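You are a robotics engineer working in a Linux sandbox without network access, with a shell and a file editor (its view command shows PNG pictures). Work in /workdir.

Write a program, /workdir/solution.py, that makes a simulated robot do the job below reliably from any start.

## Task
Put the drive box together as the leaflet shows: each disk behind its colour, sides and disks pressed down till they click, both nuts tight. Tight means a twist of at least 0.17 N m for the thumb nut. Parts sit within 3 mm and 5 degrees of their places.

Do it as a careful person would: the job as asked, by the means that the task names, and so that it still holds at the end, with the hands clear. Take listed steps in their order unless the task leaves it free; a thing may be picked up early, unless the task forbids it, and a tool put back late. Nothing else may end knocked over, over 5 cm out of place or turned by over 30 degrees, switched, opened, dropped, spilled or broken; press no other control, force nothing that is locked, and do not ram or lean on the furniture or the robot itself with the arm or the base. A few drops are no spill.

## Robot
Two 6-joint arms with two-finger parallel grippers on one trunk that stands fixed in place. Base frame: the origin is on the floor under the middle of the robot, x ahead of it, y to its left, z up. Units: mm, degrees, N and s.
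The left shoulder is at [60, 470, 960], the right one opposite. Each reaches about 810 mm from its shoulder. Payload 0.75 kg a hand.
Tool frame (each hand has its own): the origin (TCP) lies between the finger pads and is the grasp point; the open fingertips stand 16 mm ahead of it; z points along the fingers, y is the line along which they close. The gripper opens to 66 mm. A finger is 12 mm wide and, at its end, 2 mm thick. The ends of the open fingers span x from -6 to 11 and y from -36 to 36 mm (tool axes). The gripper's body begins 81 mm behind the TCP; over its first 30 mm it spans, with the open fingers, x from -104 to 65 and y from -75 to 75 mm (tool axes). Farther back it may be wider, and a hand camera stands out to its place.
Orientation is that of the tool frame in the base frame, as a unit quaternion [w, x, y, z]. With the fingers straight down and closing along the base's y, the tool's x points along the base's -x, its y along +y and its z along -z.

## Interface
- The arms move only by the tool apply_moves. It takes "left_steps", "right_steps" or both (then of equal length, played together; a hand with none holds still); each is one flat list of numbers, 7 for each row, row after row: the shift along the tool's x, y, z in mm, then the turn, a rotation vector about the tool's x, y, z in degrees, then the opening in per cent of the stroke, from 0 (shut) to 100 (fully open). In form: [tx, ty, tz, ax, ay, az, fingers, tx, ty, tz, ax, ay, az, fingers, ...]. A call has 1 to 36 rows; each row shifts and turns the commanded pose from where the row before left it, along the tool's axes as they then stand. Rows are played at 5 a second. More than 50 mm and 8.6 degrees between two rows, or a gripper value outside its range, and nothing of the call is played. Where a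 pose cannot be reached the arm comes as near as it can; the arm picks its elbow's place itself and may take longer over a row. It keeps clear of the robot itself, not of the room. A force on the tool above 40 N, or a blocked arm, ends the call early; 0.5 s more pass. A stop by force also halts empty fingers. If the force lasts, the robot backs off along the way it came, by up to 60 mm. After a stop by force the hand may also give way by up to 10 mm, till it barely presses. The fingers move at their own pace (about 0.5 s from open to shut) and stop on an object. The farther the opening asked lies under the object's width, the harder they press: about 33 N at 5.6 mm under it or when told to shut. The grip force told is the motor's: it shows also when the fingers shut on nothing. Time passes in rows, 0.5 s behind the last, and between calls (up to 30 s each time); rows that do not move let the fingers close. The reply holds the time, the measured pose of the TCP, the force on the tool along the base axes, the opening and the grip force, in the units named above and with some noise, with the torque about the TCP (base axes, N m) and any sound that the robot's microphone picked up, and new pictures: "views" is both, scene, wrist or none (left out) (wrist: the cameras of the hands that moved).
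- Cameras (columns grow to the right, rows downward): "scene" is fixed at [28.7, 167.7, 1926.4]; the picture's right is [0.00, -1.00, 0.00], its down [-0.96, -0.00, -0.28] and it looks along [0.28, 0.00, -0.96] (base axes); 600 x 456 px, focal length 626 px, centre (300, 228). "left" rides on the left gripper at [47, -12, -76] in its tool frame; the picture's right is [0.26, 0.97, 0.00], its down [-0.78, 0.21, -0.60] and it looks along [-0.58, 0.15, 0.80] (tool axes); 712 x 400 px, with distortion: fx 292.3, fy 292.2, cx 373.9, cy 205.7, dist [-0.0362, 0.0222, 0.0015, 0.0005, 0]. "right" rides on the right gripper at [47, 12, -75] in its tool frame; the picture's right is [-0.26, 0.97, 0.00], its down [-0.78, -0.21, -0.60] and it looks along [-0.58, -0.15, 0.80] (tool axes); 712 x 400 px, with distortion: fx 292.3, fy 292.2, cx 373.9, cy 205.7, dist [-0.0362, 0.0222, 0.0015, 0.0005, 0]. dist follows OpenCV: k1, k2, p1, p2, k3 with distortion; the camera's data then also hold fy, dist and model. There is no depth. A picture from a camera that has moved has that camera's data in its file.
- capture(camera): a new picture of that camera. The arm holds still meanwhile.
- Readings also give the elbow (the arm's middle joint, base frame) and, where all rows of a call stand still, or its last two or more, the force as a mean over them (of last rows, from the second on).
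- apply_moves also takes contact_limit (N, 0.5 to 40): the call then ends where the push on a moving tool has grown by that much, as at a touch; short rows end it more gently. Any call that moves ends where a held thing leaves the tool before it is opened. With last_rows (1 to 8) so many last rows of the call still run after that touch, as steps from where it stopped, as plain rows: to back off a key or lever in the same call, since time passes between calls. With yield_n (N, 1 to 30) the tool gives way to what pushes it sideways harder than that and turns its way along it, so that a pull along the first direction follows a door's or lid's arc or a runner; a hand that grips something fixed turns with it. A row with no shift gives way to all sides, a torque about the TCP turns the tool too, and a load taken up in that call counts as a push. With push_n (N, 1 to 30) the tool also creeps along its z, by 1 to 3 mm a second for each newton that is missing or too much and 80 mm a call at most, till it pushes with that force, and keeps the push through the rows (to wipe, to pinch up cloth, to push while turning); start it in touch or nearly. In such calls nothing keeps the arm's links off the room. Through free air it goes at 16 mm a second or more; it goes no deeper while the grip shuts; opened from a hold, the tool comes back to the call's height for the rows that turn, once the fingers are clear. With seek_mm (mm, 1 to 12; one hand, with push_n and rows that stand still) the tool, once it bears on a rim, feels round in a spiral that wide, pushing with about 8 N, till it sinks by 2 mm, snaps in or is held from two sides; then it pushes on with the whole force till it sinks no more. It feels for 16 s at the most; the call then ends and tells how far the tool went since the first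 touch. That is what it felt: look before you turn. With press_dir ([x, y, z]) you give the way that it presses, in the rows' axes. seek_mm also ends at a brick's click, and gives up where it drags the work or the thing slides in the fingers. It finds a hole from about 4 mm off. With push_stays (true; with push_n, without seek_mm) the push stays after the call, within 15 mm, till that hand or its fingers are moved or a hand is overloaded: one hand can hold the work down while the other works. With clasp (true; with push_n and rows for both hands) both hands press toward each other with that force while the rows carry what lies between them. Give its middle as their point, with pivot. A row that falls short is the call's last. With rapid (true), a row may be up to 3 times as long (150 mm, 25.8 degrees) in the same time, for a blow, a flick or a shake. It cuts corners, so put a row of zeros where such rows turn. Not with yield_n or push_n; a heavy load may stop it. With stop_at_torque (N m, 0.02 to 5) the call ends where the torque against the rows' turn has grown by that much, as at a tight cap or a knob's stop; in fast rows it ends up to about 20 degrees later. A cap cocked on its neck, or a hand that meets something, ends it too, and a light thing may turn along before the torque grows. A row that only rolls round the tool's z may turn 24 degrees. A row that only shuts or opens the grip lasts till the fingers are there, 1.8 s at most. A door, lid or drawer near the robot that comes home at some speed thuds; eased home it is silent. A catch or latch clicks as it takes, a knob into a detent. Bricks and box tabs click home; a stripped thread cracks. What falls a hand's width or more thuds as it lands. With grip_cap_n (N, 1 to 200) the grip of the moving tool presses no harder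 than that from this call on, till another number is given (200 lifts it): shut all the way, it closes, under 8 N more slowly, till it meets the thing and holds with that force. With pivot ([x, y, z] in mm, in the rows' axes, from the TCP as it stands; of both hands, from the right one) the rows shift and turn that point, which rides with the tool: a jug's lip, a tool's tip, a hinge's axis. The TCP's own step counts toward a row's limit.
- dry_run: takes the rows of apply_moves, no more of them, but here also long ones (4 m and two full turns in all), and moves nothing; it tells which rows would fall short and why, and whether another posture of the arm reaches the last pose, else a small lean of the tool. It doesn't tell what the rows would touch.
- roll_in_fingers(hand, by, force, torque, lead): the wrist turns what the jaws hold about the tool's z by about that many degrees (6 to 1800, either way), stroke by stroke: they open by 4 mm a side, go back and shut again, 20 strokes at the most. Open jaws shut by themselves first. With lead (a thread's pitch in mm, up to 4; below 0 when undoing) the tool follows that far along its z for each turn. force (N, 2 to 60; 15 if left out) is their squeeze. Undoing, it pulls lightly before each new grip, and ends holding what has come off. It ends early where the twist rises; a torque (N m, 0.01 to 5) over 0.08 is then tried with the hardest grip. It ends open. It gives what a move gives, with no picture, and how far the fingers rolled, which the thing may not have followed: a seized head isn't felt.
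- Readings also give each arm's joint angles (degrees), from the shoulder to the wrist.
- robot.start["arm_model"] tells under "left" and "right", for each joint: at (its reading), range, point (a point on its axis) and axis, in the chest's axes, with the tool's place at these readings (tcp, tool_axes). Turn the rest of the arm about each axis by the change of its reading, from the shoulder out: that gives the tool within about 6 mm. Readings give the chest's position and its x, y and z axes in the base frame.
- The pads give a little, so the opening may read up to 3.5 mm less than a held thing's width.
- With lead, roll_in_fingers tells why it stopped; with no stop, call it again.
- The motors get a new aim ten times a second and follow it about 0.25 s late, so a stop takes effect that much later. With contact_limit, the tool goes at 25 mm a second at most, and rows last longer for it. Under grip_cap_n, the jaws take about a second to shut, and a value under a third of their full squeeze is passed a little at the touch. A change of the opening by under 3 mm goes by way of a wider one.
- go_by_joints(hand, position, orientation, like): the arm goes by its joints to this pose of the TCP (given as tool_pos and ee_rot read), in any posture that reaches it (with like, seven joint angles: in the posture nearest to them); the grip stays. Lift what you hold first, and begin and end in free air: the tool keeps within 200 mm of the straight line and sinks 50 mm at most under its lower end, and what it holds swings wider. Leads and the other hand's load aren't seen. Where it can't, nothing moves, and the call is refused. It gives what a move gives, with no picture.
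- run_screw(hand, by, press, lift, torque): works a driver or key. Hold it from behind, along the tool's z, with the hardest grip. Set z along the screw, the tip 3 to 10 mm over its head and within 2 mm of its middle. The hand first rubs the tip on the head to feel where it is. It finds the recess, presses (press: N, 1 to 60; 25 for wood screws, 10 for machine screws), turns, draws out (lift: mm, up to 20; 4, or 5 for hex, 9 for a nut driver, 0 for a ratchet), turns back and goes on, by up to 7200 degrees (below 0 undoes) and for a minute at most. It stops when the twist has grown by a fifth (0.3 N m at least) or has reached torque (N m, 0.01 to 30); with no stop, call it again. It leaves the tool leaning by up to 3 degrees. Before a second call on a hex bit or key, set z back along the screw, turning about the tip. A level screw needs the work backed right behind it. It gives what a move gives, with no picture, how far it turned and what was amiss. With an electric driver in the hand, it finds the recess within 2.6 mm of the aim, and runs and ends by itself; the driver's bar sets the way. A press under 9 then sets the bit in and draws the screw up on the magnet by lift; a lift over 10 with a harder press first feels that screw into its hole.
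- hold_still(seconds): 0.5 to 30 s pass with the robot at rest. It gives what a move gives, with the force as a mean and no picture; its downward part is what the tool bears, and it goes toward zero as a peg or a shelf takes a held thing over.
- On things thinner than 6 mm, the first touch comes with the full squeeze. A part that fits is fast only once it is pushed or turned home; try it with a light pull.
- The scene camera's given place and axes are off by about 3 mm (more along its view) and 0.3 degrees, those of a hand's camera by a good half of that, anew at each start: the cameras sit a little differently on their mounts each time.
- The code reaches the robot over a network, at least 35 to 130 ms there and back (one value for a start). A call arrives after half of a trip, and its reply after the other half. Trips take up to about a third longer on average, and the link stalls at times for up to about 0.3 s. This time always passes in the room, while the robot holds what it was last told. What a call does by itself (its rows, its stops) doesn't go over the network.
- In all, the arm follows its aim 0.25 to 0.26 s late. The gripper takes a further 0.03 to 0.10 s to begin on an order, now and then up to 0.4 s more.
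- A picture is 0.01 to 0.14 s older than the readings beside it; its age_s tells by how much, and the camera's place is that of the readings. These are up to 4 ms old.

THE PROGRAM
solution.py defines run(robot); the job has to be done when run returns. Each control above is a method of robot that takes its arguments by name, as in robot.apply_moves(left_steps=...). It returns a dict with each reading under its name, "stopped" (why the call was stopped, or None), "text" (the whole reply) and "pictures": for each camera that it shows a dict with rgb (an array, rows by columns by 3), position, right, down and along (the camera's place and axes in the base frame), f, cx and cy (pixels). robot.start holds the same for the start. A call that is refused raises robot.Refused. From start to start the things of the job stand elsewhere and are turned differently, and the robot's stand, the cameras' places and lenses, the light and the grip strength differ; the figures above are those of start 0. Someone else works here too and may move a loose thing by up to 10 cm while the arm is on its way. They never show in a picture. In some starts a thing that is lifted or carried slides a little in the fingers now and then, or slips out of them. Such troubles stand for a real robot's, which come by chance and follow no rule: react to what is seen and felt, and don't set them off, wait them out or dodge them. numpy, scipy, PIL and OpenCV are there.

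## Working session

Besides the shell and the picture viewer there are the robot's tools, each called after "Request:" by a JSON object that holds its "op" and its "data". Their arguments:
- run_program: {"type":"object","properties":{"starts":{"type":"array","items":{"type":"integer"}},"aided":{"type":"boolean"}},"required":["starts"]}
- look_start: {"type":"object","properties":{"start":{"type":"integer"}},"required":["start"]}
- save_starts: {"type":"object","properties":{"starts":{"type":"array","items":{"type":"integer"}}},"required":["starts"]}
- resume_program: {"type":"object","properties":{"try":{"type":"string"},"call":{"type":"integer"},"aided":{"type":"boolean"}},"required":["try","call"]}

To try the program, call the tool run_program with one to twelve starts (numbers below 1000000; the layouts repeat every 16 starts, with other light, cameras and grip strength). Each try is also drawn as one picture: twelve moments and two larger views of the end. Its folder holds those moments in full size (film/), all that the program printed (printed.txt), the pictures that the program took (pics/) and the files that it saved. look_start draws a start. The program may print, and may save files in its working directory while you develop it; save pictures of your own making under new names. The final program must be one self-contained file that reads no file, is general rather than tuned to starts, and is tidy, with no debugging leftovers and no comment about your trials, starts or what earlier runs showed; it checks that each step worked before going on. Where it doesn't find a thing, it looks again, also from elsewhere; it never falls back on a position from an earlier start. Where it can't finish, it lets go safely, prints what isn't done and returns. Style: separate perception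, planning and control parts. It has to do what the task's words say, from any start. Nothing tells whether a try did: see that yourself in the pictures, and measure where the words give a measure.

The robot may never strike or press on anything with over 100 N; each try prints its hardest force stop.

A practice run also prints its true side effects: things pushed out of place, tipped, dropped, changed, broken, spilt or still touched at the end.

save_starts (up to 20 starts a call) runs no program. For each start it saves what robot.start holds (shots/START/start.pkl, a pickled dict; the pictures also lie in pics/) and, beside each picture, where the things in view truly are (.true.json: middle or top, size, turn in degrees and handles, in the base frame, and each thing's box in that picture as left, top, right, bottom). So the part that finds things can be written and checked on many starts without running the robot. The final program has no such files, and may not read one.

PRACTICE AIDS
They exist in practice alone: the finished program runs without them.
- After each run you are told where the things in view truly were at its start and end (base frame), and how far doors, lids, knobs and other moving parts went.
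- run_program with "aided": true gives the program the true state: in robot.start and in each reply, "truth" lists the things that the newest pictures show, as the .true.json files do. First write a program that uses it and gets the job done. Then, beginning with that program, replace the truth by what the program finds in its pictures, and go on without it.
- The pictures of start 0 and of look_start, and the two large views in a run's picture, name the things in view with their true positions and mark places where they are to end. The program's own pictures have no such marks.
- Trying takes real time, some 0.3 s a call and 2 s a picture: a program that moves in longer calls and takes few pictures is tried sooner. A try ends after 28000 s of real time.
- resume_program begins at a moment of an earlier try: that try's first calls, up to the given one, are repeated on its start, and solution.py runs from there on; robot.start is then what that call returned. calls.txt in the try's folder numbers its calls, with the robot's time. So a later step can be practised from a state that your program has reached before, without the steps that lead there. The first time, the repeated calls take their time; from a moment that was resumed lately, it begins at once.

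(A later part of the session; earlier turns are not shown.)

Request:
{"op": "run_program", "data": {"starts": [725,722,728,721,720,717,715,713,708,711,405], "aided": true}}

```text
start 725: the program ran to its end; ended at 1807 s after 1067 calls; force stops 2, the hardest at 40 N; side effects: none; picture: runs/046_start725/film.png
truly, at the start (base frame, mm): backplane board middle [400.0, 125.0, 764.0], turned -90.0 degrees; fan cassette middle [480.0, -161.0, 802.0], turned -90.0 degrees; dust filter middle [480.0, -101.0, 802.0], turned -90.0 degrees; controller card middle [480.0, -47.0, 802.0], turned -90.0 degrees; drive box lid middle [536.0, 484.0, 761.0], turned 57.0 degrees; front side panel middle [515.0, 327.0, 807.0], turned 0.0 degrees; rear side panel middle [515.0, 278.0, 807.0], turned 0.0 degrees; red disk drive middle [600.0, -119.0, 805.0], turned -90.0 degrees; yellow disk drive middle [600.0, -35.0, 805.0], turned -90.0 degrees; green disk drive middle [600.0, -161.0, 805.0], turned -90.0 degrees; blue disk drive middle [600.0, -77.0, 805.0], turned -90.0 degrees; thumb nut middle [390.0, -50.0, 760.0], turned -90.0 degrees; thumb nut middle [406.0, -117.0, 760.0], turned -175.0 degrees; drive box base middle [520.0, 125.0, 821.0], turned -90.0 degrees; blue job board middle [505.0, 125.0, 762.0], turned -90.0 degrees
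truly, at the end (base frame, mm): fan cassette middle [518.0, 45.0, 824.0], turned -90.0 degrees; controller card middle [518.0, 69.0, 824.0], turned -90.0 degrees; drive box lid middle [518.0, 121.0, 887.0], turned -90.0 degrees; front side panel middle [483.0, 121.0, 821.0], turned -90.0 degrees; rear side panel middle [553.0, 121.0, 821.0], turned -90.0 degrees; thumb nut middle [518.0, 21.0, 887.0], turned -114.0 degrees; thumb nut middle [518.0, 221.0, 887.0], turned 128.0 degrees
controller, try 1: the right arm was stopped: stopped in row 8 (right hand): the force on the tool passed its limit at 40 N (the readings are from after the stop); the commanded pose is now the measured one
The left nut has borne a twist read as 0.29 N m.
The right nut has borne a twist read as 0.32 N m.
The drive box is put together.

start 722: the program ran to its end; ended at 1777 s after 979 calls; force stops 0; side effects: none; picture: runs/046_start722/film.png
truly, at the start (base frame, mm): backplane board middle [350.0, 125.0, 764.0], turned -90.0 degrees; fan cassette middle [430.0, -161.0, 802.0], turned -90.0 degrees; dust filter middle [430.0, -101.0, 802.0], turned -90.0 degrees; controller card middle [430.0, -47.0, 802.0], turned -90.0 degrees; drive box lid middle [524.0, 484.0, 761.0], turned -105.0 degrees; front side panel middle [465.0, 327.0, 807.0], turned 0.0 degrees; rear side panel middle [465.0, 278.0, 807.0], turned 0.0 degrees; red disk drive middle [550.0, -119.0, 805.0], turned -90.0 degrees; yellow disk drive middle [550.0, -35.0, 805.0], turned -90.0 degrees; green disk drive middle [550.0, -161.0, 805.0], turned -90.0 degrees; blue disk drive middle [550.0, -77.0, 805.0], turned -90.0 degrees; thumb nut middle [332.0, -61.0, 760.0], turned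 -56.0 degrees; thumb nut middle [333.0, -134.0, 760.0], turned 150.0 degrees; drive box base middle [470.0, 125.0, 821.0], turned -90.0 degrees; blue job board middle [455.0, 125.0, 762.0], turned -90.0 degrees; drive box leaflet middle [767.0, 58.0, 873.0], turned -95.0 degrees
truly, at the end (base frame, mm): fan cassette middle [466.0, 44.0, 824.0], turned -91.0 degrees; drive box lid middle [467.0, 120.0, 887.0], turned 89.0 degrees; front side panel middle [432.0, 121.0, 821.0], turned -91.0 degrees; rear side panel middle [503.0, 120.0, 821.0], turned -91.0 degrees; thumb nut middle [469.0, 220.0, 887.0], turned -51.0 degrees; thumb nut middle [465.0, 20.0, 887.0], turned 112.0 degrees
backplane, try 1: the left arm was stopped: stopped in row 8 (left hand): the held thing left the tool; the commanded pose is now the measured one
The left nut has borne a twist read as 0.29 N m.
The right nut has borne a twist read as 0.30 N m.
The drive box is put together.

start 728: the program ran to its end; ended at 1728 s after 992 calls; force stops 0; side effects: none; picture: runs/046_start728/film.png
truly, at the start (base frame, mm): backplane board middle [400.0, 175.0, 764.0], turned -90.0 degrees; fan cassette middle [480.0, -111.0, 802.0], turned -90.0 degrees; dust filter middle [480.0, -51.0, 802.0], turned -90.0 degrees; controller card middle [480.0, 3.0, 802.0], turned -90.0 degrees; drive box lid middle [522.0, 543.0, 760.0], turned -75.0 degrees; front side panel middle [515.0, 377.0, 807.0], turned 0.0 degrees; rear side panel middle [515.0, 328.0, 807.0], turned 0.0 degrees; red disk drive middle [600.0, -69.0, 805.0], turned -90.0 degrees; yellow disk drive middle [600.0, 15.0, 805.0], turned -90.0 degrees; green disk drive middle [600.0, -111.0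, 805.0], turned -90.0 degrees; blue disk drive middle [600.0, -27.0, 805.0], turned -90.0 degrees; thumb nut middle [390.0, 0.0, 760.0], turned -90.0 degrees; thumb nut middle [383.0, -84.0, 760.0], turned 16.0 degrees; drive box base middle [520.0, 175.0, 821.0], turned -90.0 degrees; blue job board middle [505.0, 175.0, 762.0], turned -90.0 degrees
truly, at the end (base frame, mm): fan cassette middle [522.0, 95.0, 824.0], turned -89.0 degrees; drive box lid middle [521.0, 171.0, 887.0], turned -89.0 degrees; front side panel middle [486.0, 170.0, 821.0], turned -89.0 degrees; rear side panel middle [556.0, 171.0, 821.0], turned -89.0 degrees; thumb nut middle [519.0, 271.0, 887.0], turned -89.0 degrees; thumb nut middle [522.0, 71.0, 887.0], turned -20.0 degrees
The left nut has borne a twist read as 0.29 N m.
The right nut has borne a twist read as 0.28 N m.
The drive box is put together.

start 721: the program ran to its end; ended at 1471 s after 770 calls; force stops 0; side effects: none; picture: runs/046_start721/film.png
truly, at the start (base frame, mm): backplane board middle [300.0, 125.0, 764.0], turned -90.0 degrees; fan cassette middle [380.0, -161.0, 802.0], turned -90.0 degrees; dust filter middle [380.0, -101.0, 802.0], turned -90.0 degrees; controller card middle [380.0, -47.0, 802.0], turned -90.0 degrees; drive box lid middle [498.0, 421.0, 762.0], turned 14.0 degrees; front side panel middle [415.0, 327.0, 807.0], turned 0.0 degrees; rear side panel middle [415.0, 278.0, 807.0], turned 0.0 degrees; red disk drive middle [500.0, -119.0, 805.0], turned -90.0 degrees; yellow disk drive middle [500.0, -35.0, 805.0], turned -90.0 degrees; green disk drive middle [500.0, -161.0, 805.0], turned -90.0 degrees; blue disk drive middle [500.0, -77.0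, 805.0], turned -90.0 degrees; thumb nut middle [290.0, -50.0, 760.0], turned -90.0 degrees; thumb nut middle [290.0, -120.0, 760.0], turned -90.0 degrees; drive box base middle [420.0, 125.0, 821.0], turned -90.0 degrees; blue job board middle [405.0, 125.0, 762.0], turned -90.0 degrees; drive box leaflet middle [715.0, 106.0, 873.0], turned -100.0 degrees
truly, at the end (base frame, mm): fan cassette middle [420.0, 48.0, 824.0], turned -90.0 degrees; drive box lid middle [420.0, 124.0, 887.0], turned -90.0 degrees; front side panel middle [385.0, 124.0, 821.0], turned -90.0 degrees; rear side panel middle [455.0, 124.0, 821.0], turned -90.0 degrees; thumb nut middle [420.0, 224.0, 887.0], turned -112.0 degrees; thumb nut middle [419.0, 24.0, 887.0], turned -122.0 degrees; blue staff t-shirt middle [627.0, -365.0, 784.0], its own corners (two of the hem, then the upper outer ends) [[533.0, -373.0, 743.0], [637.0, -347.0, 742.0], [546.0, -494.0, 752.0], [558.0, -306.0, 741.0]], the middle of its top edge [737.0, -397.0, 745.0], 12% lying open
The left nut has borne a twist read as 0.28 N m.
The right nut has borne a twist read as 0.28 N m.
The drive box is put together.

start 720: the program ran to its end; ended at 1941 s after 1240 calls; force stops 0; side effects: none; picture: runs/046_start720/film.png
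truly, at the start (base frame, mm): backplane board middle [300.0, 225.0, 764.0], turned -90.0 degrees; fan cassette middle [380.0, -61.0, 802.0], turned -90.0 degrees; dust filter middle [380.0, -1.0, 802.0], turned -90.0 degrees; controller card middle [380.0, 53.0, 802.0], turned -90.0 degrees; drive box lid middle [415.0, 505.0, 762.0], turned 0.0 degrees; front side panel middle [415.0, 427.0, 807.0], turned 0.0 degrees; rear side panel middle [415.0, 378.0, 807.0], turned 0.0 degrees; red disk drive middle [500.0, -19.0, 805.0], turned -90.0 degrees; yellow disk drive middle [500.0, 65.0, 805.0], turned -90.0 degrees; green disk drive middle [500.0, -61.0, 805.0], turned -90.0 degrees; blue disk drive middle [500.0, 23.0, 805.0], turned -90.0 degrees; thumb nut middle [310.0, 68.0, 760.0], turned -86.0 degrees; thumb nut middle [290.0, -20.0, 760.0], turned -90.0 degrees; drive box base middle [420.0, 225.0, 821.0], turned -90.0 degrees; blue job board middle [405.0, 225.0, 762.0], turned -90.0 degrees; drive box leaflet middle [706.0, 116.0, 873.0], turned -85.0 degrees
truly, at the end (base frame, mm): fan cassette middle [421.0, 148.0, 824.0], turned -90.0 degrees; dust filter middle [422.0, 302.0, 824.0], turned -90.0 degrees; controller card middle [421.0, 172.0, 824.0], turned -90.0 degrees; drive box lid middle [358.0, 100.0, 764.0], turned 132.0 degrees; front side panel middle [387.0, 225.0, 821.0], turned -90.0 degrees; rear side panel middle [457.0, 224.0, 821.0], turned -90.0 degrees; red disk drive middle [422.0, 279.0, 822.0], turned -90.0 degrees; yellow disk drive middle [422.0, 253.0, 822.0], turned -90.0 degrees; green disk drive middle [422.0, 227.0, 822.0], turned -90.0 degrees; blue disk drive middle [422.0, 201.0, 822.0], turned -90.0 degrees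; thumb nut middle [311.0, 68.0, 760.0], turned -86.0 degrees; thumb nut middle [291.0, -20.0, 760.0], turned -90.0 degrees; drive box base middle [422.0, 225.0, 821.0], turned -90.0 degrees; blue job board middle [406.0, 225.0, 762.0], turned -90.0 degrees
green disk, try 1: the right arm was stopped: stopped in row 11 (right hand): the held thing left the tool; the commanded pose is now the measured one
green disk, try 2: the fingers missed the green disk
green disk, try 3: the fingers missed the green disk
green disk, try 4: there is no free way for the right arm
lid, try 1: the left arm was stopped: stopped in row 16 (left hand): the held thing left the tool; the commanded pose is now the measured one
lid, try 2: the lid does not go in
lid, try 3: the lid does not go in
lid, try 4: the lid does not go in
lid, try 5: the lid does not go in
lid, try 6: the lid does not go in
lid, try 7: the lid does not go in
lid, try 8: the lid does not go in
Stopped: the lid could not be put in.
Not done: lid, left nut, right nut

start 717: the program ran to its end; ended at 1409 s after 768 calls; force stops 0; side effects: none; picture: runs/046_start717/film.png
truly, at the start (base frame, mm): backplane board middle [350.0, 225.0, 764.0], turned -90.0 degrees; fan cassette middle [430.0, -61.0, 802.0], turned -90.0 degrees; dust filter middle [430.0, -1.0, 802.0], turned -90.0 degrees; controller card middle [430.0, 53.0, 802.0], turned -90.0 degrees; drive box lid middle [455.0, 590.0, 760.0], turned 56.0 degrees; front side panel middle [465.0, 427.0, 807.0], turned 0.0 degrees; rear side panel middle [465.0, 378.0, 807.0], turned 0.0 degrees; red disk drive middle [550.0, -19.0, 805.0], turned -90.0 degrees; yellow disk drive middle [550.0, 65.0, 805.0], turned -90.0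 degrees; green disk drive middle [550.0, -61.0, 805.0], turned -90.0 degrees; blue disk drive middle [550.0, 23.0, 805.0], turned -90.0 degrees; thumb nut middle [325.0, 66.0, 760.0], turned 6.0 degrees; thumb nut middle [340.0, -20.0, 760.0], turned -90.0 degrees; drive box base middle [470.0, 225.0, 821.0], turned -90.0 degrees; blue job board middle [455.0, 225.0, 762.0], turned -90.0 degrees; drive box leaflet middle [776.0, 236.0, 873.0], turned -88.0 degrees
truly, at the end (base frame, mm): drive box lid middle [470.0, 225.0, 887.0], turned -90.0 degrees; front side panel middle [435.0, 225.0, 821.0], turned -90.0 degrees; thumb nut middle [470.0, 325.0, 887.0], turned 8.0 degrees; thumb nut middle [470.0, 125.0, 887.0], turned -118.0 degrees; drive box base middle [470.0, 225.0, 821.0], turned -90.0 degrees; blue job board middle [455.0, 225.0, 762.0], turned -90.0 degrees
red disk, try 1: the right arm was stopped: stopped in row 10 (right hand): the held thing left the tool; the commanded pose is now the measured one
The left nut has borne a twist read as 0.29 N m.
The right nut has borne a twist read as 0.31 N m.
The drive box is put together.

start 715: the program ran to its end; ended at 1400 s after 719 calls; force stops 0; side effects: none; picture: runs/046_start715/film.png
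truly, at the start (base frame, mm): backplane board middle [250.0, 125.0, 764.0], turned -90.0 degrees; fan cassette middle [330.0, -161.0, 802.0], turned -90.0 degrees; dust filter middle [330.0, -101.0, 802.0], turned -90.0 degrees; controller card middle [330.0, -47.0, 802.0], turned -90.0 degrees; drive box lid middle [301.0, 470.0, 762.0], turned -9.0 degrees; front side panel middle [365.0, 327.0, 807.0], turned 0.0 degrees; rear side panel middle [365.0, 278.0, 807.0], turned 0.0 degrees; red disk drive middle [450.0, -119.0, 805.0], turned -90.0 degrees; yellow disk drive middle [450.0, -35.0, 805.0], turned -90.0 degrees; green disk drive middle [450.0, -161.0, 805.0], turned -90.0 degrees; blue disk drive middle [450.0, -77.0, 805.0], turned -90.0 degrees; thumb nut middle [249.0, -66.0, 760.0], turned 61.0 degrees; thumb nut middle [240.0, -120.0, 760.0], turned -90.0 degrees; drive box base middle [370.0, 125.0, 821.0], turned -90.0 degrees; blue job board middle [355.0, 125.0, 762.0], turned -90.0 degrees; drive box leaflet middle [657.0, 76.0, 873.0], turned -94.0 degrees
truly, at the end (base frame, mm): drive box lid middle [371.0, 125.0, 887.0], turned -90.0 degrees; front side panel middle [335.0, 125.0, 821.0], turned -90.0 degrees; thumb nut middle [370.0, 225.0, 887.0], turned 35.0 degrees; thumb nut middle [370.0, 25.0, 887.0], turned -73.0 degrees; blue staff t-shirt middle [577.0, -366.0, 784.0], its own corners (two of the hem, then the upper outer ends) [[483.0, -373.0, 743.0], [587.0, -347.0, 742.0], [496.0, -494.0, 752.0], [508.0, -306.0, 741.0]], the middle of its top edge [687.0, -397.0, 745.0], 12% lying open
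The left nut has borne a twist read as 0.29 N m.
The right nut has borne a twist read as 0.29 N m.
The drive box is put together.

start 713: the program ran to its end; ended at 1522 s after 843 calls; force stops 0; side effects: none; picture: runs/046_start713/film.png
truly, at the start (base frame, mm): backplane board middle [350.0, 175.0, 764.0], turned -90.0 degrees; fan cassette middle [430.0, -111.0, 802.0], turned -90.0 degrees; dust filter middle [430.0, -51.0, 802.0], turned -90.0 degrees; controller card middle [430.0, 3.0, 802.0], turned -90.0 degrees; drive box lid middle [434.0, 545.0, 759.0], turned -20.0 degrees; front side panel middle [465.0, 377.0, 807.0], turned 0.0 degrees; rear side panel middle [465.0, 328.0, 807.0], turned 0.0 degrees; red disk drive middle [550.0, -69.0, 805.0], turned -90.0 degrees; yellow disk drive middle [550.0, 15.0, 805.0], turned -90.0 degrees; green disk drive middle [550.0, -111.0, 805.0], turned -90.0 degrees; blue disk drive middle [550.0, -27.0, 805.0], turned -90.0 degrees; thumb nut middle [340.0, 0.0, 760.0], turned -90.0 degrees; thumb nut middle [354.0, -66.0, 760.0], turned 29.0 degrees; drive box base middle [470.0, 175.0, 821.0], turned -90.0 degrees; blue job board middle [455.0, 175.0, 762.0], turned -90.0 degrees
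truly, at the end (base frame, mm): fan cassette middle [470.0, 97.0, 824.0], turned -90.0 degrees; drive box lid middle [471.0, 174.0, 887.0], turned -90.0 degrees; front side panel middle [435.0, 174.0, 821.0], turned -90.0 degrees; rear side panel middle [505.0, 174.0, 821.0], turned -90.0 degrees; thumb nut middle [470.0, 274.0, 887.0], turned -96.0 degrees; thumb nut middle [470.0, 74.0, 887.0], turned -26.0 degrees
The left nut has borne a twist read as 0.28 N m.
The right nut has borne a twist read as 0.28 N m.
The drive box is put together.

start 708: the program ran to its end; ended at 1588 s after 932 calls; force stops 0; side effects: none; picture: runs/046_start708/film.png
truly, at the start (base frame, mm): backplane board middle [350.0, 125.0, 764.0], turned -90.0 degrees; fan cassette middle [430.0, -161.0, 802.0], turned -90.0 degrees; dust filter middle [430.0, -101.0, 802.0], turned -90.0 degrees; controller card middle [430.0, -47.0, 802.0], turned -90.0 degrees; drive box lid middle [455.0, 495.0, 760.0], turned -77.0 degrees; front side panel middle [465.0, 327.0, 807.0], turned 0.0 degrees; rear side panel middle [465.0, 278.0, 807.0], turned 0.0 degrees; red disk drive middle [550.0, -119.0, 805.0], turned -90.0 degrees; yellow disk drive middle [550.0, -35.0, 805.0], turned -90.0 degrees; green disk drive middle [550.0, -161.0, 805.0], turned -90.0 degrees; blue disk drive middle [550.0, -77.0, 805.0], turned -90.0 degrees; thumb nut middle [340.0, -50.0, 760.0], turned -90.0 degrees; thumb nut middle [340.0, -120.0, 760.0], turned -90.0 degrees; drive box base middle [470.0, 125.0, 821.0], turned -90.0 degrees; blue job board middle [455.0, 125.0, 762.0], turned -90.0 degrees
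truly, at the end (base frame, mm): fan cassette middle [465.0, 45.0, 824.0], turned -91.0 degrees; drive box lid middle [467.0, 121.0, 887.0], turned -91.0 degrees; front side panel middle [432.0, 122.0, 821.0], turned -91.0 degrees; rear side panel middle [502.0, 121.0, 821.0], turned -91.0 degrees; thumb nut middle [469.0, 221.0, 887.0], turned -85.0 degrees; thumb nut middle [465.0, 21.0, 887.0], turned -117.0 degrees
The left nut has borne a twist read as 0.28 N m.
The right nut has borne a twist read as 0.30 N m.
The drive box is put together.

start 711: the program ran to its end; ended at 1637 s after 944 calls; force stops 0; side effects: none; picture: runs/046_start711/film.png
truly, at the start (base frame, mm): backplane board middle [350.0, 125.0, 764.0], turned -90.0 degrees; fan cassette middle [430.0, -161.0, 802.0], turned -90.0 degrees; dust filter middle [430.0, -101.0, 802.0], turned -90.0 degrees; controller card middle [430.0, -47.0, 802.0], turned -90.0 degrees; drive box lid middle [440.0, 428.0, 762.0], turned 5.0 degrees; front side panel middle [465.0, 327.0, 807.0], turned 0.0 degrees; rear side panel middle [465.0, 278.0, 807.0], turned 0.0 degrees; red disk drive middle [550.0, -119.0, 805.0], turned -90.0 degrees; yellow disk drive middle [550.0, -35.0, 805.0], turned -90.0 degrees; green disk drive middle [550.0, -161.0, 805.0], turned -90.0 degrees; blue disk drive middle [550.0, -77.0, 805.0], turned -90.0 degrees; thumb nut middle [352.0, -43.0, 760.0], turned 175.0 degrees; thumb nut middle [340.0, -120.0, 760.0], turned -90.0 degrees; drive box base middle [470.0, 125.0, 821.0], turned -90.0 degrees; blue job board middle [455.0, 125.0, 762.0], turned -90.0 degrees
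truly, at the end (base frame, mm): drive box lid middle [470.0, 123.0, 887.0], turned -90.0 degrees; front side panel middle [435.0, 123.0, 821.0], turned -90.0 degrees; thumb nut middle [470.0, 223.0, 887.0], turned 128.0 degrees; thumb nut middle [469.0, 23.0, 887.0], turned -127.0 degrees
The left nut has borne a twist read as 0.31 N m.
right nut, try 1: the left arm was stopped: out of reach
The right nut has borne a twist read as 0.28 N m.
The drive box is put together.

start 405: the program ran to its end; ended at 1824 s after 1104 calls; force stops 0; side effects: none; picture: runs/046_start405/film.png
truly, at the start (base frame, mm): backplane board middle [400.0, 125.0, 764.0], turned -90.0 degrees; fan cassette middle [480.0, -161.0, 802.0], turned -90.0 degrees; dust filter middle [480.0, -101.0, 802.0], turned -90.0 degrees; controller card middle [480.0, -47.0, 802.0], turned -90.0 degrees; drive box lid middle [536.0, 484.0, 761.0], turned 57.0 degrees; front side panel middle [515.0, 327.0, 807.0], turned 0.0 degrees; rear side panel middle [515.0, 278.0, 807.0], turned 0.0 degrees; red disk drive middle [600.0, -119.0, 805.0], turned -90.0 degrees; yellow disk drive middle [600.0, -35.0, 805.0], turned -90.0 degrees; green disk drive middle [600.0, -161.0, 805.0], turned -90.0 degrees; blue disk drive middle [600.0, -77.0, 805.0], turned -90.0 degrees; thumb nut middle [390.0, -50.0, 760.0], turned -90.0 degrees; thumb nut middle [406.0, -117.0, 760.0], turned -175.0 degrees; drive box base middle [520.0, 125.0, 821.0], turned -90.0 degrees; blue job board middle [505.0, 125.0, 762.0], turned -90.0 degrees
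truly, at the end (base frame, mm): fan cassette middle [517.0, 46.0, 824.0], turned -91.0 degrees; drive box lid middle [518.0, 122.0, 887.0], turned -91.0 degrees; front side panel middle [483.0, 123.0, 821.0], turned -91.0 degrees; rear side panel middle [554.0, 122.0, 821.0], turned -91.0 degrees; thumb nut middle [519.0, 222.0, 887.0], turned -97.0 degrees; thumb nut middle [517.0, 22.0, 887.0], turned 31.0 degrees
The left nut has borne a twist read as 0.30 N m.
The right nut has borne a twist read as 0.28 N m.
The drive box is put together.
```

```bash
cd /workdir; ls; ls runs | tail -30; wc -l src/*; cat dev/tr.sh; cat dev/mk.sh; cat dev/final.sh
```

```text
__pycache__
dev
pics
runs
shots
solution.py
src
start0
t1.py
t10.py
t11.py
t12.py
t13.py
t14.py
t15.py
t16.py
t17.py
t18.py
t19.py
t2.py
t20.py
t21.py
t22.py
t23.py
t24.py
t25.py
t26.py
t27.py
t28.py
t29.py
t3.py
t4.py
t5.py
t6.py
t7.py
t8.py
t9.py
042_start625
042_start629
042_start630
043_start616
044_start700
044_start701
044_start702
044_start703
044_start704
044_start705
044_start706
044_start707
044_start708
044_start709
044_start710
044_start711
045_start701
045_start708
045_start711
046_start405
046_start708
046_start711
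046_start713
046_start715
046_start717
046_start720
046_start721
046_start722
046_start725
046_start728
   156 src/a_geometry.py
   279 src/b_kit.py
   247 src/c_vision.py
   488 src/d_world.py
   528 src/e_plan.py
   175 src/f_arm.py
   603 src/g_skills.py
    63 src/h_job.py
  2539 total
# tr.sh run from to
awk -F'[][]' -v a=$2 -v b=$3 '$2>=a && $2<=b' /workdir/runs/$1/trace.txt | sed 's/ Mz [-0-9.]*//; s/  mv//; s/ tw .*//; s/measure //; s/-0\.0/0/g; s/\.0\([] ]\)/\1/g' | cut -c1-140
cd /workdir; cat src/[a-z]_*.py dev/rec.py dev/$1.py > solution.py; python3 -m py_compile solution.py
cd /workdir; cat src/[a-z]_*.py | grep -v '#DBG' > solution.py; python3 -m py_compile solution.py; awk 'length>120' solution.py; wc solution.py
```

```bash
cd /workdir; cat src/h_job.py
```

```text
# =====================================================================================================
# The job
# =====================================================================================================

TRIES = 8


def install_with_retries(fitter, part):
    for attempt in range(TRIES):
        try:
            if attempt:
                fitter.get_clear()
                if not part.hand:
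                    part.fallen = part.fallen or attempt >= TRIES // 2
                    fitter.find(part)
            fitter.install(part)
            return
        except Trouble as trouble:
            print(f'{part.name}, try {attempt + 1}: {trouble}')
    raise Trouble(f'the {part.name} could not be put in')


def assemble(fitter, done):
    world = fitter.world
    fitter.get_ready()
    fitter.read_colours(world.read_disks, (80, np.mean(DISK_RACKS), DISK_HEIGHT), ((0, 10), (30, 25), (-20, 0)))
    front = world.of_kind('panel')[1]
    while len(done) < len(world.parts):
        part = world.parts[len(done)]
        install_with_retries(fitter, part)
        done.append(part)
        if part is front:
            fitter.read_colours(world.read_swatches, apply(front.seat, (0, np.mean(BAYS), SWATCH_Z)),
                                ((25, 45), (0, 55), (45, 30)))
    fitter.put_box_back()


def stand_down(fitter):
    """Sets down what is still held, and takes both hands away from the work."""
    for part in fitter.world.parts:
        if part.hand:
            fitter.set_down(part)
    fitter.park()


def run(robot):
    fitter, done = Fitter(robot), []
    steps = [stand_down]
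    try:
        assemble(fitter, done)
        print('The drive box is put together.')
    except (Trouble, robot.Refused) as trouble:
        print(f'Stopped: {trouble}.')
        missing = [part.name for part in fitter.world.parts if part not in done]
        print('Not done:', ', '.join(missing) or 'sliding the box back to where it stood')
        steps.insert(0, Fitter.get_clear)
    for step in steps:
        try:
            step(fitter)
        except (Trouble, robot.Refused) as trouble:
            print(f'While taking the hands away: {trouble}.')
```

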